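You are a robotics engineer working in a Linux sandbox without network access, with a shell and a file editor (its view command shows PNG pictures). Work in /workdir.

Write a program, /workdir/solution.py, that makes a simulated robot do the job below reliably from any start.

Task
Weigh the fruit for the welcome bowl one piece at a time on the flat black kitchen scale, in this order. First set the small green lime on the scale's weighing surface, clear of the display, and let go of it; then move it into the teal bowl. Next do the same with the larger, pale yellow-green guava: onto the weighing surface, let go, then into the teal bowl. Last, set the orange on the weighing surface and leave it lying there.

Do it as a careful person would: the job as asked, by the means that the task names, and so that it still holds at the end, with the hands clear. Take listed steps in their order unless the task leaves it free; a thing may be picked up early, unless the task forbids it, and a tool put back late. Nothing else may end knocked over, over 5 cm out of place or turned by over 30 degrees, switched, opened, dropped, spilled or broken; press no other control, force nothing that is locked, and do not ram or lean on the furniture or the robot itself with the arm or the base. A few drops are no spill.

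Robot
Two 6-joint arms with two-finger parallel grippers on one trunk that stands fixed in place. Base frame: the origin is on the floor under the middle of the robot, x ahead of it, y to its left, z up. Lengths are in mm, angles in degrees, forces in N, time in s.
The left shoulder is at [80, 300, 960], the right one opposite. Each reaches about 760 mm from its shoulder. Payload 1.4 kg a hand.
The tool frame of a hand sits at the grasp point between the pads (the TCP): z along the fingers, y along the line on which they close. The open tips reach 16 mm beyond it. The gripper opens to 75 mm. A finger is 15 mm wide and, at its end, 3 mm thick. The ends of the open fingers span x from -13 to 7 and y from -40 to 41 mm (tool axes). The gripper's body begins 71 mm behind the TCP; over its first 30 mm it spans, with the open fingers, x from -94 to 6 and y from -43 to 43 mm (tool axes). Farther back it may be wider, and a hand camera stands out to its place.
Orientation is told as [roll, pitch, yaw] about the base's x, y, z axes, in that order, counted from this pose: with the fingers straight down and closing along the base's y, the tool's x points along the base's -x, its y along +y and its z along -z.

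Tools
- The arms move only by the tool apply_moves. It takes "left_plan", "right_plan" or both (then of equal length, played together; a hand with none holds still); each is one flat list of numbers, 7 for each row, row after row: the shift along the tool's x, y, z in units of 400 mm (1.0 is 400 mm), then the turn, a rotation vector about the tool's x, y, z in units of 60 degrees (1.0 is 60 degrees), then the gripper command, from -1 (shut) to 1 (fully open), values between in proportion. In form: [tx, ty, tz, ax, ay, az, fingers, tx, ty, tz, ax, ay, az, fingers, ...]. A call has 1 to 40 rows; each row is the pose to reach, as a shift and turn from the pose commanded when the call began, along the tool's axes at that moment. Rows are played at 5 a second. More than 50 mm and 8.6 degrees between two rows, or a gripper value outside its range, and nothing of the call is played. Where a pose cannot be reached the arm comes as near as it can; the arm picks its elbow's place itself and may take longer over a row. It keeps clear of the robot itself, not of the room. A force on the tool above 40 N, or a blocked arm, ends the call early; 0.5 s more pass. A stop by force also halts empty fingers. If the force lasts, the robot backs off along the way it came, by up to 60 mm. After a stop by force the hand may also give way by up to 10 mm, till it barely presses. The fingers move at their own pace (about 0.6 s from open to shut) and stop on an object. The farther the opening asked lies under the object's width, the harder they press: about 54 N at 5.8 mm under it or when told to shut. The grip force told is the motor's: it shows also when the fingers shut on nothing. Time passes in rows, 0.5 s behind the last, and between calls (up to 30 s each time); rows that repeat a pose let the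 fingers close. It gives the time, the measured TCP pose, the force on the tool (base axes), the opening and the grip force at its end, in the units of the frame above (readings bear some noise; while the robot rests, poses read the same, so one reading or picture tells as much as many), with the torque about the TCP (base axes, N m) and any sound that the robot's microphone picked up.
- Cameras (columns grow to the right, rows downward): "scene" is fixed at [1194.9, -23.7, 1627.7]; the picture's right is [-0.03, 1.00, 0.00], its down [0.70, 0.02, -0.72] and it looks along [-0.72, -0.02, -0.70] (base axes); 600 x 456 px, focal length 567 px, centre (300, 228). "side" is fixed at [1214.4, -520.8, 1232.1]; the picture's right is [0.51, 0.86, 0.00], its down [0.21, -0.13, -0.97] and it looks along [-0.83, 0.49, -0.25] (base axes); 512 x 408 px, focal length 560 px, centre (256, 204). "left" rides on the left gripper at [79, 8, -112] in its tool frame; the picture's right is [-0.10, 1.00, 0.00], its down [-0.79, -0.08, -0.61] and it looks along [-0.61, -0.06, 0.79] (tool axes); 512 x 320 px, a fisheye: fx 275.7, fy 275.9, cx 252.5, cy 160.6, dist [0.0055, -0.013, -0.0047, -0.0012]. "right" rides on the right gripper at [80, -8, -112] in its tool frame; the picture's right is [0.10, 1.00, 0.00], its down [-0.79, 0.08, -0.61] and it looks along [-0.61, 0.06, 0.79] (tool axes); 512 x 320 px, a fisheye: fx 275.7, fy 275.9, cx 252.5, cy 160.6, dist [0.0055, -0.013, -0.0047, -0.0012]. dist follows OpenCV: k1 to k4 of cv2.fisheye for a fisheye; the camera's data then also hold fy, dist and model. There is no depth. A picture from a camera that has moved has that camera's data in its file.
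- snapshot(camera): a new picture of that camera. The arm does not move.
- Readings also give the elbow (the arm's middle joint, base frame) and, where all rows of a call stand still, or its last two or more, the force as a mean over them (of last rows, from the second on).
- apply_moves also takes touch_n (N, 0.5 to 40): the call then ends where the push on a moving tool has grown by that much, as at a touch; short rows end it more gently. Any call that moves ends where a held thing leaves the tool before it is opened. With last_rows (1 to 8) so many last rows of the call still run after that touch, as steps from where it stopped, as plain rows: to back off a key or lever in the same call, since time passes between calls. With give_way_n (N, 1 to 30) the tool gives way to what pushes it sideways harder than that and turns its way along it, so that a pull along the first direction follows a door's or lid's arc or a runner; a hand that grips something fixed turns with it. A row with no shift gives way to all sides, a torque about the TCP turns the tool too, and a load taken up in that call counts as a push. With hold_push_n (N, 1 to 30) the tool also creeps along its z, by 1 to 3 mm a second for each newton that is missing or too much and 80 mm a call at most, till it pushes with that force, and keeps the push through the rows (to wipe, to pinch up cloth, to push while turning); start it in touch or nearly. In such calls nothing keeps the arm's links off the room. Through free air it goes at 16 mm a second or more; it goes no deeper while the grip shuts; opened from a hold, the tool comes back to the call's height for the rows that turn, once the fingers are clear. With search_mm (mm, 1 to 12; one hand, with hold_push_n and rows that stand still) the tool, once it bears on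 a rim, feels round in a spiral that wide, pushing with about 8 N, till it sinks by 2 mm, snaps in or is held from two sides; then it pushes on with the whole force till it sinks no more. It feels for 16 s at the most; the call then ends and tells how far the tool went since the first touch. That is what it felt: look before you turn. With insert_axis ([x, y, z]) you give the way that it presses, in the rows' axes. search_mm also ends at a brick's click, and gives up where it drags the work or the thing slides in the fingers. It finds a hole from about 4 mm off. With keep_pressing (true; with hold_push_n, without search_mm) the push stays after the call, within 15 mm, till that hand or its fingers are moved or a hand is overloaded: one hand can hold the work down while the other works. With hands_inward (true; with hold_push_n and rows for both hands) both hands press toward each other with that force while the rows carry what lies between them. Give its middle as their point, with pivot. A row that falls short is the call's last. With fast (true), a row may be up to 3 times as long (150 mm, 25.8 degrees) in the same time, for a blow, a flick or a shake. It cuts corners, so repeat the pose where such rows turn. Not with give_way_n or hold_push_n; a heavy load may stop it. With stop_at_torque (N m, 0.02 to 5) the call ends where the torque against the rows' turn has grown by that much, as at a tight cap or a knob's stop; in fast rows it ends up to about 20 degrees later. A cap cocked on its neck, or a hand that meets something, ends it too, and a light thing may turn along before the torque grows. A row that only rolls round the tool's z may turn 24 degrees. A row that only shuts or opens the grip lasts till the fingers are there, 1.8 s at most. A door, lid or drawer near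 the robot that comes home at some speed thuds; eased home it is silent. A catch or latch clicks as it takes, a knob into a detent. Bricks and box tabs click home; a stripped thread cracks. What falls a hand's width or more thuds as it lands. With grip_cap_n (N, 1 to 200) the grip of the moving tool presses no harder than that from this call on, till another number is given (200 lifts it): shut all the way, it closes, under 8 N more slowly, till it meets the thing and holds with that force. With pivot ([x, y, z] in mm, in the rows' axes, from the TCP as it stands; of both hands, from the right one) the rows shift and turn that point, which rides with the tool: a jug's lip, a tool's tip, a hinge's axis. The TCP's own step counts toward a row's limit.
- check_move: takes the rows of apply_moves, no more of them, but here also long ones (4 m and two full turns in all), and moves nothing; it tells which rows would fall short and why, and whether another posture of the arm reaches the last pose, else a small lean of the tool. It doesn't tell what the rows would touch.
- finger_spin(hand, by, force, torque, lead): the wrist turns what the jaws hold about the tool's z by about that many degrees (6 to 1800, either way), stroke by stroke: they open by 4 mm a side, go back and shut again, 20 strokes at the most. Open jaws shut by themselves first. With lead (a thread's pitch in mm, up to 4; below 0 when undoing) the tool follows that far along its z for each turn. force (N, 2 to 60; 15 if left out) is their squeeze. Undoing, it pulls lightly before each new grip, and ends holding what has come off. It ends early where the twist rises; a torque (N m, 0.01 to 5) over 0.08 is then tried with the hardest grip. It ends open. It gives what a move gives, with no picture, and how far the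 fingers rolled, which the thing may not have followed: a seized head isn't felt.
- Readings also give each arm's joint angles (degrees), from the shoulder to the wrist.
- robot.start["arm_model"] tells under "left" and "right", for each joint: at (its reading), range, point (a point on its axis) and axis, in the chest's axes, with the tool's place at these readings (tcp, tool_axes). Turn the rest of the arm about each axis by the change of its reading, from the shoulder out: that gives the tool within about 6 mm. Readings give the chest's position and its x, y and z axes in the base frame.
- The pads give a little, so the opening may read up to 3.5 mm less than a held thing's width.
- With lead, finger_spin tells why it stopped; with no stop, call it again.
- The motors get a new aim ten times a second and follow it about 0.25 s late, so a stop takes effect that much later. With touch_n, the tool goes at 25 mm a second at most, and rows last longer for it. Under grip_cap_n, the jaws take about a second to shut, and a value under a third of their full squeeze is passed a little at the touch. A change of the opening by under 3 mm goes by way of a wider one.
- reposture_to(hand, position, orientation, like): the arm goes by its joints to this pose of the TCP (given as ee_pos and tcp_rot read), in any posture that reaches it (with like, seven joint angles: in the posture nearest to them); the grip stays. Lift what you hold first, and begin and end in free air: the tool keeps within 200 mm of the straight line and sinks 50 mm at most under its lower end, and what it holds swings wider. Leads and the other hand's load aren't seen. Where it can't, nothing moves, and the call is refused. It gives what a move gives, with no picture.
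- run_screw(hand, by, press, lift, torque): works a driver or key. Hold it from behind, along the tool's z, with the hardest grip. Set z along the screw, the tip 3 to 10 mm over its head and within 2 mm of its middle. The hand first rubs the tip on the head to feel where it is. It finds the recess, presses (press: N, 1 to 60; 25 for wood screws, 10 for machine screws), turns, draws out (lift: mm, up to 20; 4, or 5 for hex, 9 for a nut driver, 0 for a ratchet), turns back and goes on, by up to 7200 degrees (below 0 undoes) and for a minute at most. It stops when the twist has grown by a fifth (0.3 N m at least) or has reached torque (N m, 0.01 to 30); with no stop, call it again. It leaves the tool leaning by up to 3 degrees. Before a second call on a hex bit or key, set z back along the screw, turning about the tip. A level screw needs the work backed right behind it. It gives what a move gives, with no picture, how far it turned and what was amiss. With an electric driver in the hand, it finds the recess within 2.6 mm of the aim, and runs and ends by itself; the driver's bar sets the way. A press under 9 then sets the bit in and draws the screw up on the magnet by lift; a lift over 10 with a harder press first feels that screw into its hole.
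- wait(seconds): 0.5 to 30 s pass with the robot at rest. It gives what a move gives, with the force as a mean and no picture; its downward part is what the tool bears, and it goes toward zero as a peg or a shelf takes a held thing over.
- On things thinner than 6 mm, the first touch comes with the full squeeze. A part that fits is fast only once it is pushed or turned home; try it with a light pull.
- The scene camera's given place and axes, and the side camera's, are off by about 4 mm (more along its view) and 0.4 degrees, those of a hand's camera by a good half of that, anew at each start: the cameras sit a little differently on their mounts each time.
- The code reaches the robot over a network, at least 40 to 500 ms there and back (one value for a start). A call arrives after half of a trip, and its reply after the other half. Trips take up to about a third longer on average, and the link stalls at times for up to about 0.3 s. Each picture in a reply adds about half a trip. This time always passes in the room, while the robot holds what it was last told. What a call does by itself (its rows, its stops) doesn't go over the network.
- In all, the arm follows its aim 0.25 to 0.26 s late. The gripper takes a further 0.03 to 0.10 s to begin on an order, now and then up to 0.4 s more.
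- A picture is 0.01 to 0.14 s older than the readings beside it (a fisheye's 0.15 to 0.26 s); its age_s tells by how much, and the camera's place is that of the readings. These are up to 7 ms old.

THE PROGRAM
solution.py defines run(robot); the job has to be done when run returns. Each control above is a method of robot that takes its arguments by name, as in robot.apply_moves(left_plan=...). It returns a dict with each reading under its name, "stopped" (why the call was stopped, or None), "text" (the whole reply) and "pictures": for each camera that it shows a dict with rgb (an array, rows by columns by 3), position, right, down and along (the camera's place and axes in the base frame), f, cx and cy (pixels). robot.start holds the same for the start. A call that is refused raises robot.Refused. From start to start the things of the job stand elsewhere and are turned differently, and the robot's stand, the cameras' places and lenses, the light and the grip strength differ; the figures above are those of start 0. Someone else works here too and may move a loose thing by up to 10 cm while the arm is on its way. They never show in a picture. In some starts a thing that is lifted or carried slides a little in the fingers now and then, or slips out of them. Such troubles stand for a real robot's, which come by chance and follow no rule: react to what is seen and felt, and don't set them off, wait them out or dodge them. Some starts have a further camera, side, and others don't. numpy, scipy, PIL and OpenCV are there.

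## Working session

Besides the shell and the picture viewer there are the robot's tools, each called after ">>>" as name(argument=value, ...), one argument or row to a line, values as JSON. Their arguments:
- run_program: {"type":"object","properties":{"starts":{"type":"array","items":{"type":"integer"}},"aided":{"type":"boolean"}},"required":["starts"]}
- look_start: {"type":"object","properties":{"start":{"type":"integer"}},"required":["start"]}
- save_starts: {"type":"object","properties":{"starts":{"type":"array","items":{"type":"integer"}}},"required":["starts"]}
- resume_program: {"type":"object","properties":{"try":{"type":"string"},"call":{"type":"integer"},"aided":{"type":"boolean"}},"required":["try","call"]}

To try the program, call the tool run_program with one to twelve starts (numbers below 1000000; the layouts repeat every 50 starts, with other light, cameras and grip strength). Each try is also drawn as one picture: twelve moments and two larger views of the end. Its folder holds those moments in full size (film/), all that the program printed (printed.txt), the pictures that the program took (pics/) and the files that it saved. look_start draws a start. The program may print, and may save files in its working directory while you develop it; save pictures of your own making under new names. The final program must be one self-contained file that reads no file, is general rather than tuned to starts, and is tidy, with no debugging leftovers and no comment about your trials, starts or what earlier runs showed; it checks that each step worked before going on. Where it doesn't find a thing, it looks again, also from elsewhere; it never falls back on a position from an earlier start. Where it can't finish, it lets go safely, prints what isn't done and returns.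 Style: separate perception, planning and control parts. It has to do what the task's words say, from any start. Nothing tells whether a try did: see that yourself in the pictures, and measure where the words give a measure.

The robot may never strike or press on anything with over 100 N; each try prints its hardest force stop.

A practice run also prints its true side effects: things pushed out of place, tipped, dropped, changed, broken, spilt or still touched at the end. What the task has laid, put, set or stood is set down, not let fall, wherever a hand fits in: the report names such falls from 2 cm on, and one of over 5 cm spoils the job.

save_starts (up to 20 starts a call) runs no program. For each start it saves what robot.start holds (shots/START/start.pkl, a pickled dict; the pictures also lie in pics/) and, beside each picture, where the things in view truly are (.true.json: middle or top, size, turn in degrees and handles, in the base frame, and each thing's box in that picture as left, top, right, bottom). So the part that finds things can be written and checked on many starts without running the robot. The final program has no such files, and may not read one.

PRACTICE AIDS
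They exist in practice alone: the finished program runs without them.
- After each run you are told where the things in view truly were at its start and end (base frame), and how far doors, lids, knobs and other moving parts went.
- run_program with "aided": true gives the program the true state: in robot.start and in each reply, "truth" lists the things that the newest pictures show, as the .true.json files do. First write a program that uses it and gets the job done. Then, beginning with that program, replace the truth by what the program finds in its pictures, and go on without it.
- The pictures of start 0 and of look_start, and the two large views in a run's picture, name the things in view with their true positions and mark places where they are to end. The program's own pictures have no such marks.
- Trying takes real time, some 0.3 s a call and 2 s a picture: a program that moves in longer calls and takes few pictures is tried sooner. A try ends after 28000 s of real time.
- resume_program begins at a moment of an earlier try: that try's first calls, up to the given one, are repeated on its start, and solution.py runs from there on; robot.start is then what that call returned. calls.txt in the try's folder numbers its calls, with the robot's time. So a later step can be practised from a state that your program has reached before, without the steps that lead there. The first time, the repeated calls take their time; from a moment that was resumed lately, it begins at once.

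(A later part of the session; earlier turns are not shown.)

>>> run_program(
  starts=[333025,20402,31653,87743,154244,268807,390027,444435,572319,699933,731114,999986],
  aided=true,
)

```text
start 333025: the program ran to its end; ended at 238 s after 124 calls; force stops 0; side effects: none; picture: runs/028_start333025/film.png
truly, at the start (base frame, mm): lime middle [616.0, 259.0, 893.0], turned 122.0 degrees; kitchen scale pan top [544.0, -38.0, 893.0], turned 180.0 degrees; welcome fruit bowl middle [744.0, -20.0, 906.0], turned -10.0 degrees; guava middle [719.0, -263.0, 904.0], turned -96.0 degrees; orange middle [587.0, -254.0, 909.0], turned -111.0 degrees; kitchen scale tare button middle [489.0, 66.0, 894.0], slid to -0.0 (shut 0.0, open 2.0); body lotion bottle middle [620.0, 180.0, 930.0], turned 75.0 degrees; kitchen scale middle [544.0, -20.0, 884.0], turned 180.0 degrees; rose wine bottle middle [648.0, -522.0, 1036.0], turned 122.0 degrees
truly, at the end (base frame, mm): lime middle [785.0, -14.0, 902.0], turned 53.0 degrees; kitchen scale pan top [544.0, -38.0, 893.0], turned -180.0 degrees; welcome fruit bowl middle [744.0, -20.0, 906.0], turned -10.0 degrees; guava middle [734.0, -47.0, 908.0], turned -78.0 degrees; orange middle [547.0, -40.0, 927.0], turned -87.0 degrees; kitchen scale tare button middle [489.0, 66.0, 894.0], slid to -0.0 (shut 0.0, open 2.0); body lotion bottle middle [620.0, 180.0, 930.0], turned 75.0 degrees; kitchen scale middle [544.0, -20.0, 884.0], turned -180.0 degrees; rose wine bottle middle [648.0, -522.0, 1036.0], turned 122.0 degrees
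truly, parts that move: kitchen scale tare button slides from 0 (shut) to 2 (open) mm: -0 at the start, -0 to -0 on the way, -0 at the end; bowl drawer slides from 0 (shut) to 425 (open) mm: 0 at the start, 0 to 0 on the way, 0 at the end; gadget top drawer slides from 0 (shut) to 425 (open) mm: 0 at the start, 0 to 0 on the way, 0 at the end
Done: the lime and the guava are weighed and in the bowl, and the orange lies on the scale.
robot time 236 s, real 933 s, cpu 43 s, calls 124

start 20402: the program ran to its end; ended at 266 s after 129 calls; force stops 0; side effects: none; picture: runs/028_start20402/film.png
truly, at the start (base frame, mm): lime middle [498.0, 269.0, 893.0], turned 59.0 degrees; kitchen scale pan top [500.0, -8.0, 893.0], turned 180.0 degrees; welcome fruit bowl middle [701.0, 20.0, 906.0], turned -89.0 degrees; guava middle [740.0, -206.0, 904.0], turned -18.0 degrees; orange middle [620.0, -213.0, 909.0], turned -153.0 degrees; kitchen scale tare button middle [445.0, 96.0, 894.0], slid to -0.0 (shut 0.0, open 2.0); body lotion bottle middle [620.0, 180.0, 930.0], turned 75.0 degrees; kitchen scale middle [500.0, 10.0, 884.0], turned 180.0 degrees; gift basket middle [700.0, 430.0, 897.0], turned 94.0 degrees; rose wine bottle middle [648.0, -522.0, 1036.0], turned 122.0 degrees
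truly, at the end (base frame, mm): lime middle [711.0, 54.0, 900.0], turned -137.0 degrees; kitchen scale pan top [500.0, -8.0, 893.0], turned -180.0 degrees; welcome fruit bowl middle [701.0, 20.0, 906.0], turned -90.0 degrees; guava middle [713.0, -14.0, 910.0], turned 65.0 degrees; orange middle [499.0, -6.0, 927.0], turned -119.0 degrees; kitchen scale tare button middle [445.0, 96.0, 894.0], slid to -0.0 (shut 0.0, open 2.0); body lotion bottle middle [620.0, 180.0, 930.0], turned 75.0 degrees; kitchen scale middle [500.0, 10.0, 884.0], turned -180.0 degrees; rose wine bottle middle [648.0, -522.0, 1036.0], turned 122.0 degrees; gift basket middle [700.0, 430.0, 897.0], turned 94.0 degrees
truly, parts that move: kitchen scale tare button slides from 0 (shut) to 2 (open) mm: -0 at the start, -0 to -0 on the way, -0 at the end; bowl drawer slides from 0 (shut) to 425 (open) mm: 0 at the start, 0 to 0 on the way, 0 at the end; gadget top drawer slides from 0 (shut) to 425 (open) mm: 0 at the start, 0 to 0 on the way, 0 at the end
Done: the lime and the guava are weighed and in the bowl, and the orange lies on the scale.
robot time 265 s, real 935 s, cpu 49 s, calls 129

start 31653: the program ran to its end; ended at 269 s after 126 calls; force stops 0; side effects: none; picture: runs/028_start31653/film.png
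truly, at the start (base frame, mm): lime middle [518.0, 217.0, 893.0], turned 106.0 degrees; kitchen scale pan top [535.0, 12.0, 893.0], turned 180.0 degrees; welcome fruit bowl middle [735.0, 30.0, 906.0], turned -10.0 degrees; guava middle [748.0, -280.0, 904.0], turned -34.0 degrees; orange middle [547.0, -275.0, 909.0], turned 59.0 degrees; kitchen scale tare button middle [480.0, 116.0, 894.0], slid to -0.0 (shut 0.0, open 2.0); body lotion bottle middle [620.0, 230.0, 930.0], turned 75.0 degrees; kitchen scale middle [535.0, 30.0, 884.0], turned 180.0 degrees; rose wine bottle middle [648.0, -472.0, 1036.0], turned 122.0 degrees
truly, at the end (base frame, mm): lime middle [782.0, 41.0, 902.0], turned 94.0 degrees; kitchen scale pan top [535.0, 12.0, 893.0], turned -180.0 degrees; welcome fruit bowl middle [735.0, 30.0, 906.0], turned -10.0 degrees; guava middle [759.0, -3.0, 910.0], turned 109.0 degrees; orange middle [541.0, 15.0, 927.0], turned 89.0 degrees; kitchen scale tare button middle [480.0, 116.0, 894.0], slid to -0.0 (shut 0.0, open 2.0); body lotion bottle middle [620.0, 230.0, 930.0], turned 75.0 degrees; kitchen scale middle [535.0, 30.0, 884.0], turned -180.0 degrees; rose wine bottle middle [648.0, -472.0, 1036.0], turned 122.0 degrees
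truly, parts that move: kitchen scale tare button slides from 0 (shut) to 2 (open) mm: -0 at the start, -0 to -0 on the way, -0 at the end; gadget top drawer slides from 0 (shut) to 425 (open) mm: 0 at the start, 0 to 0 on the way, 0 at the end; bowl drawer slides from 0 (shut) to 425 (open) mm: 0 at the start, 0 to 0 on the way, 0 at the end; bottle drawer slides from 0 (shut) to 425 (open) mm: 0 at the start, 0 to 0 on the way, 0 at the end
Done: the lime and the guava are weighed and in the bowl, and the orange lies on the scale.
robot time 267 s, real 1029 s, cpu 46 s, calls 126

start 87743: the program ran to its end; ended at 225 s after 127 calls; force stops 0; side effects: none; picture: runs/028_start87743/film.png
truly, at the start (base frame, mm): lime middle [448.0, 165.0, 893.0], turned -128.0 degrees; kitchen scale pan top [546.0, -38.0, 893.0], turned 180.0 degrees; welcome fruit bowl middle [746.0, -20.0, 906.0], turned -10.0 degrees; guava middle [749.0, -233.0, 904.0], turned 122.0 degrees; orange middle [584.0, -288.0, 909.0], turned -134.0 degrees; kitchen scale tare button middle [491.0, 66.0, 894.0], slid to -0.0 (shut 0.0, open 2.0); body lotion bottle middle [620.0, 180.0, 930.0], turned 75.0 degrees; kitchen scale middle [546.0, -20.0, 884.0], turned 180.0 degrees; rose wine bottle middle [648.0, -522.0, 1036.0], turned 122.0 degrees
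truly, at the end (base frame, mm): lime middle [779.0, 5.0, 900.0], turned -10.0 degrees; kitchen scale pan top [546.0, -38.0, 893.0], turned -180.0 degrees; welcome fruit bowl middle [746.0, -20.0, 906.0], turned -10.0 degrees; guava middle [765.0, -53.0, 909.0], turned -18.0 degrees; orange middle [552.0, -36.0, 927.0], turned -106.0 degrees; kitchen scale tare button middle [491.0, 66.0, 894.0], slid to -0.0 (shut 0.0, open 2.0); body lotion bottle middle [620.0, 180.0, 930.0], turned 75.0 degrees; kitchen scale middle [546.0, -20.0, 884.0], turned -180.0 degrees; rose wine bottle middle [648.0, -522.0, 1036.0], turned 122.0 degrees
truly, parts that move: kitchen scale tare button slides from 0 (shut) to 2 (open) mm: -0 at the start, -0 to -0 on the way, -0 at the end; gadget top drawer slides from 0 (shut) to 425 (open) mm: 0 at the start, 0 to 0 on the way, 0 at the end; bowl drawer slides from 0 (shut) to 425 (open) mm: 0 at the start, 0 to 0 on the way, 0 at the end
Done: the lime and the guava are weighed and in the bowl, and the orange lies on the scale.
robot time 225 s, real 866 s, cpu 43 s, calls 127

start 154244: the program ran to its end; ended at 214 s after 123 calls; force stops 0; side effects: none; picture: runs/028_start154244/film.png
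truly, at the start (base frame, mm): lime middle [458.0, 110.0, 893.0], turned -114.0 degrees; kitchen scale pan top [500.0, -128.0, 893.0], turned 180.0 degrees; welcome fruit bowl middle [742.0, -92.0, 906.0], turned -167.0 degrees; guava middle [751.0, -281.0, 904.0], turned -135.0 degrees; orange middle [492.0, -350.0, 909.0], turned 17.0 degrees; kitchen scale middle [500.0, -110.0, 884.0], turned 180.0 degrees; kitchen scale tare button middle [445.0, -24.0, 894.0], slid to -0.0 (shut 0.0, open 2.0); body lotion bottle middle [620.0, 130.0, 930.0], turned 75.0 degrees; coffee bag middle [620.0, 520.0, 937.0], turned 75.0 degrees; gift basket middle [700.0, 310.0, 897.0], turned 94.0 degrees; bowl drawer middle [665.0, 412.0, 640.0], slid to 0.0 (shut 0.0, open 425.0)
truly, at the end (base frame, mm): lime middle [780.0, -101.0, 900.0], turned -7.0 degrees; kitchen scale pan top [500.0, -128.0, 893.0], turned -180.0 degrees; welcome fruit bowl middle [742.0, -92.0, 906.0], turned -167.0 degrees; guava middle [729.0, -75.0, 908.0], turned -178.0 degrees; orange middle [501.0, -127.0, 927.0], turned 45.0 degrees; kitchen scale middle [500.0, -110.0, 884.0], turned -180.0 degrees; kitchen scale tare button middle [445.0, -24.0, 894.0], slid to -0.0 (shut 0.0, open 2.0); body lotion bottle middle [620.0, 130.0, 930.0], turned 75.0 degrees; coffee bag middle [620.0, 520.0, 937.0], turned 75.0 degrees; gift basket middle [700.0, 310.0, 897.0], turned 94.0 degrees; rose wine bottle middle [648.0, -572.0, 1036.0], turned 122.0 degrees
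truly, parts that move: kitchen scale tare button slides from 0 (shut) to 2 (open) mm: -0 at the start, -0 to -0 on the way, -0 at the end; bowl drawer slides from 0 (shut) to 425 (open) mm: 0 at the start, 0 to 0 on the way, 0 at the end; gadget top drawer slides from 0 (shut) to 425 (open) mm: 0 at the start, 0 to 0 on the way, 0 at the end; bottle drawer slides from 0 (shut) to 425 (open) mm: 0 at the start, 0 to 0 on the way, 0 at the end
Done: the lime and the guava are weighed and in the bowl, and the orange lies on the scale.
robot time 214 s, real 841 s, cpu 45 s, calls 123

start 268807: the program ran to its end; ended at 405 s after 205 calls; force stops 0; side effects: none; picture: runs/028_start268807/film.png
truly, at the start (base frame, mm): lime middle [478.0, 280.0, 893.0], turned -86.0 degrees; kitchen scale pan top [542.0, 12.0, 893.0], turned 180.0 degrees; welcome fruit bowl middle [742.0, 30.0, 906.0], turned -10.0 degrees; guava middle [828.0, -212.0, 904.0], turned -31.0 degrees; orange middle [444.0, -169.0, 909.0], turned 64.0 degrees; kitchen scale tare button middle [487.0, 116.0, 894.0], slid to -0.0 (shut 0.0, open 2.0); body lotion bottle middle [620.0, 230.0, 930.0], turned 75.0 degrees; kitchen scale middle [542.0, 30.0, 884.0], turned 180.0 degrees; rose wine bottle middle [648.0, -472.0, 1036.0], turned 122.0 degrees
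truly, at the end (base frame, mm): lime middle [774.0, 5.0, 900.0], turned -143.0 degrees; kitchen scale pan top [542.0, 12.0, 893.0], turned -180.0 degrees; welcome fruit bowl middle [742.0, 30.0, 906.0], turned -10.0 degrees; guava middle [727.0, 29.0, 908.0], turned -52.0 degrees; orange middle [547.0, 18.0, 927.0], turned 76.0 degrees; kitchen scale tare button middle [487.0, 116.0, 894.0], slid to -0.0 (shut 0.0, open 2.0); body lotion bottle middle [620.0, 230.0, 930.0], turned 75.0 degrees; kitchen scale middle [542.0, 30.0, 884.0], turned -180.0 degrees; rose wine bottle middle [648.0, -472.0, 1036.0], turned 122.0 degrees
truly, parts that move: kitchen scale tare button slides from 0 (shut) to 2 (open) mm: -0 at the start, -0 to -0 on the way, -0 at the end; bowl drawer slides from 0 (shut) to 425 (open) mm: 0 at the start, 0 to 0 on the way, 0 at the end; gadget top drawer slides from 0 (shut) to 425 (open) mm: 0 at the start, 0 to 0 on the way, 0 at the end
roll at 106 s
roll at 133 s
roll at 150 s
roll at 166 s
roll at 183 s
roll at 208 s
roll at 233 s
Done: the lime and the guava are weighed and in the bowl, and the orange lies on the scale.
robot time 403 s, real 1273 s, cpu 79 s, calls 205

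start 390027: the program ran to its end; ended at 314 s after 177 calls; force stops 0; side effects: none; picture: runs/028_start390027/film.png
truly, at the start (base frame, mm): lime middle [555.0, 116.0, 893.0], turned 2.0 degrees; kitchen scale pan top [500.0, -140.0, 893.0], turned 180.0 degrees; welcome fruit bowl middle [717.0, -140.0, 906.0], turned -173.0 degrees; guava middle [808.0, -313.0, 904.0], turned -104.0 degrees; orange middle [653.0, -365.0, 909.0], turned -31.0 degrees; kitchen scale middle [500.0, -122.0, 884.0], turned 180.0 degrees; kitchen scale tare button middle [445.0, -36.0, 894.0], slid to -0.0 (shut 0.0, open 2.0); body lotion bottle middle [620.0, 130.0, 930.0], turned 75.0 degrees; coffee bag middle [620.0, 508.0, 937.0], turned 75.0 degrees; gift basket middle [700.0, 298.0, 897.0], turned 94.0 degrees; bowl drawer middle [665.0, 412.0, 640.0], slid to 0.0 (shut 0.0, open 425.0)
truly, at the end (base frame, mm): lime middle [734.0, -153.0, 899.0], turned -85.0 degrees; kitchen scale pan top [500.0, -140.0, 893.0], turned -180.0 degrees; welcome fruit bowl middle [717.0, -140.0, 906.0], turned -173.0 degrees; guava middle [690.0, -129.0, 908.0], turned -74.0 degrees; orange middle [502.0, -139.0, 927.0], turned -8.0 degrees; kitchen scale middle [500.0, -122.0, 884.0], turned -180.0 degrees; kitchen scale tare button middle [445.0, -36.0, 894.0], slid to -0.0 (shut 0.0, open 2.0); body lotion bottle middle [620.0, 130.0, 930.0], turned 75.0 degrees; coffee bag middle [620.0, 508.0, 937.0], turned 75.0 degrees; gift basket middle [700.0, 298.0, 897.0], turned 94.0 degrees; rose wine bottle middle [648.0, -572.0, 1036.0], turned 122.0 degrees
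truly, parts that move: kitchen scale tare button slides from 0 (shut) to 2 (open) mm: -0 at the start, -0 to -0 on the way, -0 at the end; bowl drawer slides from 0 (shut) to 425 (open) mm: 0 at the start, 0 to 0 on the way, 0 at the end; gadget top drawer slides from 0 (shut) to 425 (open) mm: 0 at the start, 0 to 0 on the way, 0 at the end; bottle drawer slides from 0 (shut) to 425 (open) mm: 0 at the start, 0 to 0 on the way, 0 at the end
aside at 99 s
roll at 141 s
roll at 165 s
roll at 183 s
Done: the lime and the guava are weighed and in the bowl, and the orange lies on the scale.
robot time 313 s, real 1199 s, cpu 68 s, calls 177

start 444435: the program ran to its end; ended at 241 s after 123 calls; force stops 0; side effects: none; picture: runs/028_start444435/film.png
truly, at the start (base frame, mm): lime middle [541.0, 205.0, 893.0], turned 158.0 degrees; kitchen scale pan top [469.0, -38.0, 893.0], turned 180.0 degrees; welcome fruit bowl middle [697.0, -33.0, 906.0], turned 8.0 degrees; guava middle [754.0, -281.0, 904.0], turned 57.0 degrees; orange middle [525.0, -248.0, 909.0], turned 45.0 degrees; kitchen scale tare button middle [414.0, 66.0, 894.0], slid to -0.0 (shut 0.0, open 2.0); kitchen scale middle [469.0, -20.0, 884.0], turned 180.0 degrees; body lotion bottle middle [620.0, 180.0, 930.0], turned 75.0 degrees; gift basket middle [669.0, 400.0, 897.0], turned 94.0 degrees; coffee bag middle [589.0, 610.0, 937.0], turned 75.0 degrees; rose wine bottle middle [648.0, -522.0, 1036.0], turned 122.0 degrees
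truly, at the end (base frame, mm): lime middle [718.0, -9.0, 900.0], turned 95.0 degrees; kitchen scale pan top [469.0, -38.0, 893.0], turned -180.0 degrees; welcome fruit bowl middle [696.0, -33.0, 906.0], turned 8.0 degrees; guava middle [680.0, -39.0, 911.0], turned 70.0 degrees; orange middle [469.0, -38.0, 927.0], turned 70.0 degrees; kitchen scale tare button middle [414.0, 66.0, 894.0], slid to -0.0 (shut 0.0, open 2.0); kitchen scale middle [469.0, -20.0, 884.0], turned -180.0 degrees; body lotion bottle middle [620.0, 180.0, 930.0], turned 75.0 degrees; gift basket middle [669.0, 400.0, 897.0], turned 94.0 degrees; rose wine bottle middle [648.0, -522.0, 1036.0], turned 122.0 degrees; coffee bag middle [589.0, 610.0, 937.0], turned 75.0 degrees
truly, parts that move: kitchen scale tare button slides from 0 (shut) to 2 (open) mm: -0 at the start, -0 to -0 on the way, -0 at the end; bowl drawer slides from 0 (shut) to 425 (open) mm: 0 at the start, 0 to 0 on the way, 0 at the end; gadget top drawer slides from 0 (shut) to 425 (open) mm: 0 at the start, 0 to 0 on the way, 0 at the end; bottle drawer slides from 0 (shut) to 425 (open) mm: 0 at the start, 0 to 0 on the way, 0 at the end
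Done: the lime and the guava are weighed and in the bowl, and the orange lies on the scale.
robot time 239 s, real 974 s, cpu 55 s, calls 123

start 572319: the program ran to its end; ended at 250 s after 123 calls; force stops 0; side effects: none; picture: runs/028_start572319/film.png
truly, at the start (base frame, mm): lime middle [459.0, 310.0, 893.0], turned -127.0 degrees; kitchen scale pan top [500.0, -10.0, 893.0], turned 180.0 degrees; welcome fruit bowl middle [700.0, 8.0, 906.0], turned -10.0 degrees; guava middle [653.0, -201.0, 904.0], turned 87.0 degrees; orange middle [547.0, -281.0, 909.0], turned -151.0 degrees; kitchen scale tare button middle [445.0, 94.0, 894.0], slid to -0.0 (shut 0.0, open 2.0); body lotion bottle middle [620.0, 180.0, 930.0], turned 75.0 degrees; kitchen scale middle [500.0, 8.0, 884.0], turned 180.0 degrees; gift basket middle [700.0, 428.0, 897.0], turned 94.0 degrees; rose wine bottle middle [648.0, -522.0, 1036.0], turned 122.0 degrees
truly, at the end (base frame, mm): lime middle [715.0, -34.0, 901.0], turned -135.0 degrees; kitchen scale pan top [500.0, -10.0, 893.0], turned -180.0 degrees; welcome fruit bowl middle [700.0, 8.0, 906.0], turned -10.0 degrees; guava middle [701.0, 38.0, 908.0], turned 68.0 degrees; orange middle [502.0, -10.0, 927.0], turned -119.0 degrees; kitchen scale tare button middle [445.0, 94.0, 894.0], slid to -0.0 (shut 0.0, open 2.0); body lotion bottle middle [620.0, 180.0, 930.0], turned 75.0 degrees; kitchen scale middle [500.0, 8.0, 884.0], turned -180.0 degrees; rose wine bottle middle [648.0, -522.0, 1036.0], turned 122.0 degrees; gift basket middle [700.0, 428.0, 897.0], turned 94.0 degrees
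truly, parts that move: kitchen scale tare button slides from 0 (shut) to 2 (open) mm: -0 at the start, -0 to -0 on the way, -0 at the end; bowl drawer slides from 0 (shut) to 425 (open) mm: 0 at the start, 0 to 0 on the way, 0 at the end; gadget top drawer slides from 0 (shut) to 425 (open) mm: 0 at the start, 0 to 0 on the way, 0 at the end; bottle drawer slides from 0 (shut) to 425 (open) mm: 0 at the start, 0 to 0 on the way, 0 at the end
Done: the lime and the guava are weighed and in the bowl, and the orange lies on the scale.
robot time 248 s, real 943 s, cpu 51 s, calls 123

start 699933: the program ran to its end; ended at 248 s after 118 calls; force stops 0; side effects: none; picture: runs/028_start699933/film.png
truly, at the start (base frame, mm): lime middle [498.0, 137.0, 893.0], turned 28.0 degrees; kitchen scale pan top [468.0, -38.0, 893.0], turned 180.0 degrees; welcome fruit bowl middle [718.0, -4.0, 906.0], turned 114.0 degrees; guava middle [662.0, -221.0, 904.0], turned -137.0 degrees; orange middle [468.0, -204.0, 909.0], turned 71.0 degrees; kitchen scale tare button middle [413.0, 66.0, 894.0], slid to -0.0 (shut 0.0, open 2.0); kitchen scale middle [468.0, -20.0, 884.0], turned 180.0 degrees; body lotion bottle middle [620.0, 180.0, 930.0], turned 75.0 degrees; gift basket middle [668.0, 400.0, 897.0], turned 94.0 degrees; coffee bag middle [588.0, 610.0, 937.0], turned 75.0 degrees; rose wine bottle middle [648.0, -522.0, 1036.0], turned 122.0 degrees
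truly, at the end (base frame, mm): lime middle [760.0, -2.0, 902.0], turned 104.0 degrees; kitchen scale pan top [468.0, -38.0, 893.0], turned -180.0 degrees; welcome fruit bowl middle [718.0, -4.0, 906.0], turned 114.0 degrees; guava middle [720.0, 33.0, 909.0], turned 30.0 degrees; orange middle [470.0, -38.0, 927.0], turned 92.0 degrees; kitchen scale tare button middle [413.0, 66.0, 894.0], slid to -0.0 (shut 0.0, open 2.0); kitchen scale middle [468.0, -20.0, 884.0], turned -180.0 degrees; body lotion bottle middle [620.0, 180.0, 930.0], turned 75.0 degrees; gift basket middle [668.0, 400.0, 897.0], turned 94.0 degrees; rose wine bottle middle [648.0, -522.0, 1036.0], turned 122.0 degrees; coffee bag middle [588.0, 610.0, 937.0], turned 75.0 degrees
truly, parts that move: kitchen scale tare button slides from 0 (shut) to 2 (open) mm: -0 at the start, -0 to -0 on the way, -0 at the end; gadget top drawer slides from 0 (shut) to 425 (open) mm: 0 at the start, 0 to 0 on the way, 0 at the end; bowl drawer slides from 0 (shut) to 425 (open) mm: 0 at the start, 0 to 0 on the way, 0 at the end
Done: the lime and the guava are weighed and in the bowl, and the orange lies on the scale.
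robot time 247 s, real 936 s, cpu 47 s, calls 118

start 731114: the program ran to its end; ended at 215 s after 122 calls; force stops 0; side effects: none; picture: runs/028_start731114/film.png
truly, at the start (base frame, mm): lime middle [526.0, 174.0, 893.0], turned -73.0 degrees; kitchen scale pan top [500.0, -17.0, 893.0], turned 180.0 degrees; welcome fruit bowl middle [747.0, 46.0, 906.0], turned 86.0 degrees; guava middle [653.0, -278.0, 904.0], turned -22.0 degrees; orange middle [480.0, -229.0, 909.0], turned 93.0 degrees; kitchen scale tare button middle [445.0, 87.0, 894.0], slid to -0.0 (shut 0.0, open 2.0); body lotion bottle middle [620.0, 230.0, 930.0], turned 75.0 degrees; kitchen scale middle [500.0, 1.0, 884.0], turned 180.0 degrees; rose wine bottle middle [648.0, -472.0, 1036.0], turned 122.0 degrees; gift basket middle [700.0, 421.0, 897.0], turned 94.0 degrees
truly, at the end (base frame, mm): lime middle [786.0, 34.0, 900.0], turned -60.0 degrees; kitchen scale pan top [500.0, -17.0, 893.0], turned -180.0 degrees; welcome fruit bowl middle [747.0, 46.0, 906.0], turned 86.0 degrees; guava middle [722.0, 13.0, 908.0], turned 72.0 degrees; orange middle [504.0, -14.0, 927.0], turned 117.0 degrees; kitchen scale tare button middle [445.0, 87.0, 894.0], slid to -0.0 (shut 0.0, open 2.0); body lotion bottle middle [620.0, 230.0, 930.0], turned 75.0 degrees; kitchen scale middle [500.0, 1.0, 884.0], turned -180.0 degrees; rose wine bottle middle [648.0, -472.0, 1036.0], turned 122.0 degrees; gift basket middle [700.0, 421.0, 897.0], turned 94.0 degrees
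truly, parts that move: kitchen scale tare button slides from 0 (shut) to 2 (open) mm: -0 at the start, -0 to -0 on the way, -0 at the end; gadget top drawer slides from 0 (shut) to 425 (open) mm: 0 at the start, 0 to 0 on the way, 0 at the end; bowl drawer slides from 0 (shut) to 425 (open) mm: 0 at the start, 0 to 0 on the way, 0 at the end; bottle drawer slides from 0 (shut) to 425 (open) mm: 0 at the start, 0 to 0 on the way, 0 at the end
Done: the lime and the guava are weighed and in the bowl, and the orange lies on the scale.
robot time 214 s, real 928 s, cpu 45 s, calls 122

start 999986: the program ran to its end; ended at 237 s after 126 calls; force stops 0; side effects: none; picture: runs/028_start999986/film.png
truly, at the start (base frame, mm): lime middle [457.0, 219.0, 893.0], turned 142.0 degrees; kitchen scale pan top [549.0, 12.0, 893.0], turned 180.0 degrees; welcome fruit bowl middle [749.0, 30.0, 906.0], turned -10.0 degrees; guava middle [677.0, -273.0, 904.0], turned -119.0 degrees; orange middle [478.0, -234.0, 909.0], turned 50.0 degrees; kitchen scale tare button middle [494.0, 116.0, 894.0], slid to -0.0 (shut 0.0, open 2.0); body lotion bottle middle [620.0, 230.0, 930.0], turned 75.0 degrees; kitchen scale middle [549.0, 30.0, 884.0], turned 180.0 degrees; rose wine bottle middle [648.0, -472.0, 1036.0], turned 122.0 degrees
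truly, at the end (base frame, mm): lime middle [779.0, 23.0, 900.0], turned 24.0 degrees; kitchen scale pan top [549.0, 12.0, 893.0], turned -180.0 degrees; welcome fruit bowl middle [749.0, 30.0, 906.0], turned -10.0 degrees; guava middle [714.0, 11.0, 908.0], turned -21.0 degrees; orange middle [553.0, 16.0, 927.0], turned 76.0 degrees; kitchen scale tare button middle [494.0, 116.0, 894.0], slid to -0.0 (shut 0.0, open 2.0); body lotion bottle middle [620.0, 230.0, 930.0], turned 75.0 degrees; kitchen scale middle [549.0, 30.0, 884.0], turned -180.0 degrees; rose wine bottle middle [648.0, -472.0, 1036.0], turned 122.0 degrees
truly, parts that move: kitchen scale tare button slides from 0 (shut) to 2 (open) mm: -0 at the start, -0 to -0 on the way, -0 at the end; gadget top drawer slides from 0 (shut) to 425 (open) mm: 0 at the start, 0 to 0 on the way, 0 at the end; bowl drawer slides from 0 (shut) to 425 (open) mm: 0 at the start, 0 to 0 on the way, 0 at the end; bottle drawer slides from 0 (shut) to 425 (open) mm: 0 at the start, 0 to 0 on the way, 0 at the end
Done: the lime and the guava are weighed and in the bowl, and the orange lies on the scale.
robot time 237 s, real 969 s, cpu 49 s, calls 126
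```

```bash
cd /workdir && ./build.sh final && awk 'length>120' solution.py | head; wc -l solution.py; ls; cat build.sh
```

```text
1680 lines
1679 solution.py
__pycache__
base.pkl
bench.py
bench2.py
bench3.py
build.sh
calib.pkl
calib.py
calib2.py
calib3.py
cases.pkl
chain.py
colstat.py
crop.py
crop2.py
data.py
debug_tail.py
grip_test.py
inject_tail.py
jfit.py
keep_013.py
keep_018.py
keep_024.py
kin_explore.py
lg.sh
lib0.py
lib1.py
load.py
mock.py
new.pkl
o1.txt
o2.txt
parts
parts_013
parts_018
parts_022
parts_024
pics
posefit.pkl
posefit.py
pv.py
rel.py
replay.py
runs
scan.py
shots
solution.py
start0
summ.py
t1.py
t2.py
t3.py
t4.py
t5.py
t6.py
t7.py
t8.py
t_bind.py
t_close.py
t_dbg.py
t_dbg2.py
t_fing.py
t_fixed.py
t_hand.py
t_maps.py
t_plan.py
t_plan2.py
t_plan3.py
tmpl.py
tools_sheet.py
verify.py
view
viz.py
vs.py
#!/bin/bash
# build.sh [final]
cd /workdir
python - "$@" <<'P'
import glob,sys
s='\n\n'.join(open(f).read().rstrip('\n')+'\n' for f in sorted(glob.glob('parts/p*.py')))
if sys.argv[1:]!=['final']: s+=open('debug_tail.py').read()
for extra in sys.argv[1:]:
    if extra.endswith('.py'): s+=open(extra).read()
compile(s,'solution.py','exec');open('solution.py','w').write(s);print(len(s.split('\n')),'lines')
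P
```

```bash
cd /workdir && cat parts/p0_head.py parts/p1*.py | head -420
```

```text
"""Weigh the lime and the guava and put them into the bowl, then leave the orange on the scale.

Perception fits the outlines of the things to the pictures and feeds one filter, which holds the
places of the things together with the errors of the cameras and of the arms' joints.
Planning searches hand poses and paths that are within reach and clear of everything known.
Control plays them on the soft arms, corrects them by eye and checks every step.

Lengths are in mm and angles in radians, in the base frame, unless a name says otherwise.
"""
from contextlib import suppress
from dataclasses import dataclass, replace

import cv2
import numpy as np
from scipy.ndimage import map_coordinates
from scipy.spatial.transform import Rotation

DEG = np.pi / 180
UP = np.array([0.0, 0.0, 1.0])
SIDES = ("left", "right")

# The workplace and the sizes of the things in it.
COUNTER_Z = 875.0
COUNTER_FRONT = 380.0
WORK_X = (COUNTER_FRONT, 980.0)
WORK_Y = (-560.0, 560.0)
SCALE_HALF = np.array([85.0, 110.0])     # the scale's own y points to the end with the display
SCALE_HEIGHT = 18.0
PAN_CENTRE = np.array([0.0, -18.0])
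PAN_HALF = np.array([73.0, 70.0])
DISPLAY_CENTRE = np.array([0.0, 86.0])
DISPLAY_HALF = np.array([29.0, 12.5])
BOWL_RIM = np.array([105.0, 100.0])
BOWL_HEIGHT = 62.0
BOWL_INSIDE = 82.0                       # a fruit whose middle is within this radius is in the bowl
BOWL_PROFILE = np.array([[0, 5], [38, 5.5], [52, 8], [64, 13], [80, 25], [92, 43], [100, 62.0]])
BOWL_OUTSIDE = np.array([[105, 62], [97, 41], [84, 21], [66, 8], [45, 0], [0, 0.0]])
BOTTLE_RADIUS = 19.0
BOTTLE_HEIGHT = 110.0
CAP_RADIUS = 15.0                        # the bottle is found by its pink cap, taken as a ball
CAP_HEIGHT = 99.0


@dataclass(frozen=True)
class Fruit:
    radius: float        # across
    squash: float        # upright radius as a share of that
    height: float        # of its middle over what it lies on
    roundness: float     # how far its outline may be from that shape
    hues: tuple
    saturation: float    # the least
    squeeze: float       # N: holds it without bruising it


FRUITS = {"lime": Fruit(21.6, 0.91, 18.5, 1.6, (61, 92), 0.5, 8.5),
          "guava": Fruit(29.1, 1.0, 28.7, 0.5, (39, 63), 0.46, 10.0),
          "orange": Fruit(35.6, 0.97, 34.5, 0.4, (24, 43), 0.7, 14.0)}
FULL_OPENING = 75.0
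FINGERTIP = 16.0                         # beyond the TCP


class Setback(Exception):
    """Something went otherwise than planned; the step is begun anew."""


class Unfinished(Exception):
    """A step that can't be done."""


# ======================================================================================
# Geometry of the robot and the things
# ======================================================================================

def unit(v):
    return v / np.linalg.norm(v, axis=-1, keepdims=True)


def turn(axis, angle):
    """Rotation matrices about the x, y or z axis (0, 1, 2) for any array of angles."""
    angle = np.asarray(angle, float)
    i, j = (axis + 1) % 3, (axis + 2) % 3
    out = np.zeros(angle.shape + (3, 3))
    out[..., axis, axis] = 1
    out[..., i, i] = out[..., j, j] = np.cos(angle)
    out[..., j, i] = np.sin(angle)
    out[..., i, j] = -np.sin(angle)
    return out


def ramp(x, zero, one):
    return np.clip((x - zero) / (one - zero), 0, 1)


def ease(t):
    return t * t * (3 - 2 * t)


def spin(vector):
    return Rotation.from_rotvec(vector).as_matrix()


def angle_between(axes, other):
    return np.arccos(np.clip(((axes * other).sum((-1, -2)) - 1) / 2, -1, 1))


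def act(axes, vector):
    return (axes @ np.asarray(vector, float)[..., None])[..., 0]


FINGERS_DOWN = turn(1, np.pi)


def hand_axes(heading, tilt, roll):
    """Tool axes with the fingers leaning by tilt from straight down toward the heading."""
    return turn(2, heading) @ turn(1, np.pi - tilt) @ turn(2, roll)


def read_pose(reply, side):
    axes = Rotation.from_euler("xyz", reply[side + "_tcp_rot"], degrees=True).as_matrix() @ FINGERS_DOWN
    return np.array(reply[side + "_ee_pos"], float), axes


class Kinematics:
    """One arm. Joint vectors are (swing, shoulder, elbow, pitch, yaw, roll), alike for both arms."""

    def __init__(self, start, side):
        model = start["arm_model"][side]
        used = [0, 1, 3, 4, 5, 6]
        points = np.array(model["point"])[used] + start["chest position"]
        tool_axes = np.array(model["tool_axes"]).T
        mirror = -1 if side == "left" else 1
        self.side = side
        self.signs = np.array([mirror, 1, 1, 1, mirror, mirror])
        self.zero = np.array([0, 0, 0, 0, 90, 0])
        limits = (np.array(model["range"])[used].T - self.zero) * self.signs * DEG
        self.low, self.high = limits.min(0), limits.max(0)
        at = self.from_reading(model["at"])
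        upper, fore = (turn(2, -at[0]) @ (points[k + 1] - points[k]) for k in (1, 2))
        yaw_axis = np.array(model["axis"][5])
        wrist = points[4] + yaw_axis * ((points[5] - points[4]) @ yaw_axis)
        self.base = np.array([points[0, 0], points[0, 1], points[1, 2]])
        self.offset = np.linalg.norm(points[1] - self.base)
        self.lengths = np.linalg.norm([upper, fore, wrist - points[3]], axis=1)
        self.straight = at[1] + at[2] - np.arctan2(fore[0], fore[2])
        self.tool = tool_axes.T @ (np.array(model["tcp"]) + start["chest position"] - wrist)

    def from_reading(self, angles):
        return (np.array(angles, float)[[0, 1, 3, 4, 5, 6]] - self.zero) * self.signs * DEG

    def to_reading(self, q):
        return np.insert(q / self.signs / DEG + self.zero, 2, 0.0)

    def read(self, reply):
        """The motors' joint vector, refined by the finer reading of the TCP."""
        q = self.from_reading(reply[self.side + "_joint angles"])
        tcp = self.pose(q)[0]
        slopes = self.jacobian(q, tcp)[:3]
        return q + slopes.T @ np.linalg.solve(slopes @ slopes.T + 1e4 * np.eye(3), reply[self.side + "_ee_pos"] - tcp)

    def chain(self, q):
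        """Shoulder, elbow, pitch joint, wrist and TCP, with the axes of the wrist link and the tool."""
        plane = turn(2, q[..., 0])
        link = plane @ turn(1, q[..., 1] + q[..., 2] + q[..., 3])
        axes = link @ turn(0, q[..., 4]) @ turn(2, q[..., 5])
        shoulder = self.base + self.offset * plane[..., 0]
        elbow = shoulder + self.lengths[0] * (plane @ turn(1, q[..., 1]))[..., 2]
        pitch = elbow + self.lengths[1] * (plane @ turn(1, q[..., 1] + q[..., 2] - self.straight))[..., 2]
        wrist = pitch + self.lengths[2] * link[..., 2]
        return (shoulder, elbow, pitch, wrist, wrist + act(axes, self.tool)), link, axes

    def pose(self, q):
        points, _, axes = self.chain(q)
        return points[-1], axes

    def jacobian(self, q, point):
        """Shift of a point on the hand and turn of the hand for each joint, 6 x 6."""
        (shoulder, elbow, pitch, wrist, _), link, axes = self.chain(q)
        joint_axes = np.array([UP, link[:, 1], link[:, 1], link[:, 1], link[:, 0], axes[:, 2]])
        pivots = np.array([self.base, shoulder, elbow, pitch, wrist, wrist])
        return np.vstack([np.cross(joint_axes, point - pivots).T, joint_axes.T])

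    def solve(self, position, axes):
        """Joint vectors with the elbow up; the arm is stretched toward a pose that is out of reach."""
        wrist = position - act(axes, self.tool) - self.base
        swing = np.arctan2(wrist[..., 1], wrist[..., 0])
        local = turn(2, -swing) @ axes
        slope = np.arctan2(local[..., 0, 2], local[..., 2, 2]) % (2 * np.pi)
        yaw = -np.arcsin(np.clip(local[..., 1, 2], -1, 1))
        roll = np.arctan2(local[..., 1, 0], local[..., 1, 1])
        upper, fore, link = self.lengths
        out = np.hypot(wrist[..., 0], wrist[..., 1]) - self.offset - link * np.sin(slope)
        high = wrist[..., 2] - link * np.cos(slope)
        bend = np.arccos(np.clip((out ** 2 + high ** 2 - upper ** 2 - fore ** 2) / (2 * upper * fore), -1, 1))
        shoulder = np.arctan2(out, high) - np.arctan2(fore * np.sin(bend), upper + fore * np.cos(bend))
        elbow = bend + self.straight
        return np.stack([swing, shoulder, elbow, slope - shoulder - elbow, yaw, roll], -1)

    def azimuth(self, point):
        return np.arctan2(point[..., 1] - self.base[1], point[..., 0] - self.base[0])

    def radius(self, point):
        return np.hypot(point[..., 0] - self.base[0], point[..., 1] - self.base[1])

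    def balls(self, q, opening):
        """Balls that cover the hand, its camera and the arm: centres, radii and which are fingers."""
        (shoulder, elbow, pitch, wrist, tcp), link, axes = self.chain(q)
        hand, fingers = hand_balls(self.side, opening)
        centres = tcp[..., None, :] + hand[:, :3] @ np.swapaxes(axes, -1, -2)
        arm = [wrist - 70 * link[..., 0], pitch]
        arm += [a + (b - a) * t for a, b in ((pitch, elbow), (elbow, shoulder)) for t in (0.2, 0.4, 0.6, 0.8, 1.0)]
        radii = np.r_[hand[:, 3], 44, np.full(len(arm) - 1, 40.0)]
        return np.concatenate([centres, np.stack(arm, -2)], -2), radii, np.arange(len(radii)) < fingers


def hand_balls(side, opening):
    """Rows of x, y, z and radius in the tool frame, the fingers' first, and the count of those."""
    finger = np.array([[4, 1.5, 13, 3], [-7, 1.5, 13, 3], [4, 2, 0, 3], [-18, 2, 2, 3], [4, 4, -14, 4],
                       [-28, 4, -12, 4], [4, 6, -28, 6], [-18, 6, -28, 6], [-38, 6, -30, 6], [3, 9, -44, 9],
                       [-22, 9, -44, 9], [-48, 9, -46, 9]], float)
    root = np.array([[x, 10, -60, 11] for x in (2, -25, -52, -78)], float)
    sided = [(part + [0, opening / 2, 0, 0]) * [1, sign, 1, 1] for part in (finger, root) for sign in (1, -1)]
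    body = [[x, y, -86, 17] for x in (-8, -44, -80) for y in (-30, 0, 30)]
    body += [[3, y, -69, 9] for y in (-24, -8, 8, 24)] + [[-44, 0, z, 32] for z in (-115, -145, -175, -205)]
    lean = 1 if side == "left" else -1
    camera = [[x, lean * (x + 44) / 14, -124, 8] for x in (-4, 10, 24, 38, 52, 66)] + [[88, 9 * lean, -123, 19]]
    return np.vstack(sided + [body, camera]), 2 * len(finger)


def bowl_distances():
    """Distance from the bowl's wall for each mm of height (rows) and radius (columns)."""
    free = np.ones((300, 300), np.uint8)
    cv2.fillPoly(free, [np.vstack([BOWL_PROFILE, BOWL_OUTSIDE]).round().astype(np.int32)], 0)
    return cv2.distanceTransform(free, cv2.DIST_L2, cv2.DIST_MASK_PRECISE)


BOWL_DISTANCES = bowl_distances()


def height_in_bowl(name, across):
    """Height over the counter of a fruit's middle when it touches the bowl this far from the bowl's axis."""
    fruit, gaps = FRUITS[name], np.linspace(-0.95, 0.95, 39)
    wall = np.interp(np.abs(np.asarray(across)[..., None] + gaps * fruit.radius), *BOWL_PROFILE.T)
    return (wall + fruit.height * np.sqrt(1 - gaps ** 2)).max(-1)


def distance_to(name, points):
    """Distance from the bowl, the bottle or a fruit, for points counted from its origin."""
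    across, over = np.hypot(points[..., 0], points[..., 1]), points[..., 2]
    if name == "bowl":
        return BOWL_DISTANCES[tuple(np.clip(v + 0.5, 0, 299).astype(int) for v in (over, across))]
    if name == "bottle":
        return np.hypot(np.maximum(across - BOTTLE_RADIUS, 0), np.maximum(over - BOTTLE_HEIGHT, 0))
    return np.hypot(across, over) - FRUITS[name].radius
```

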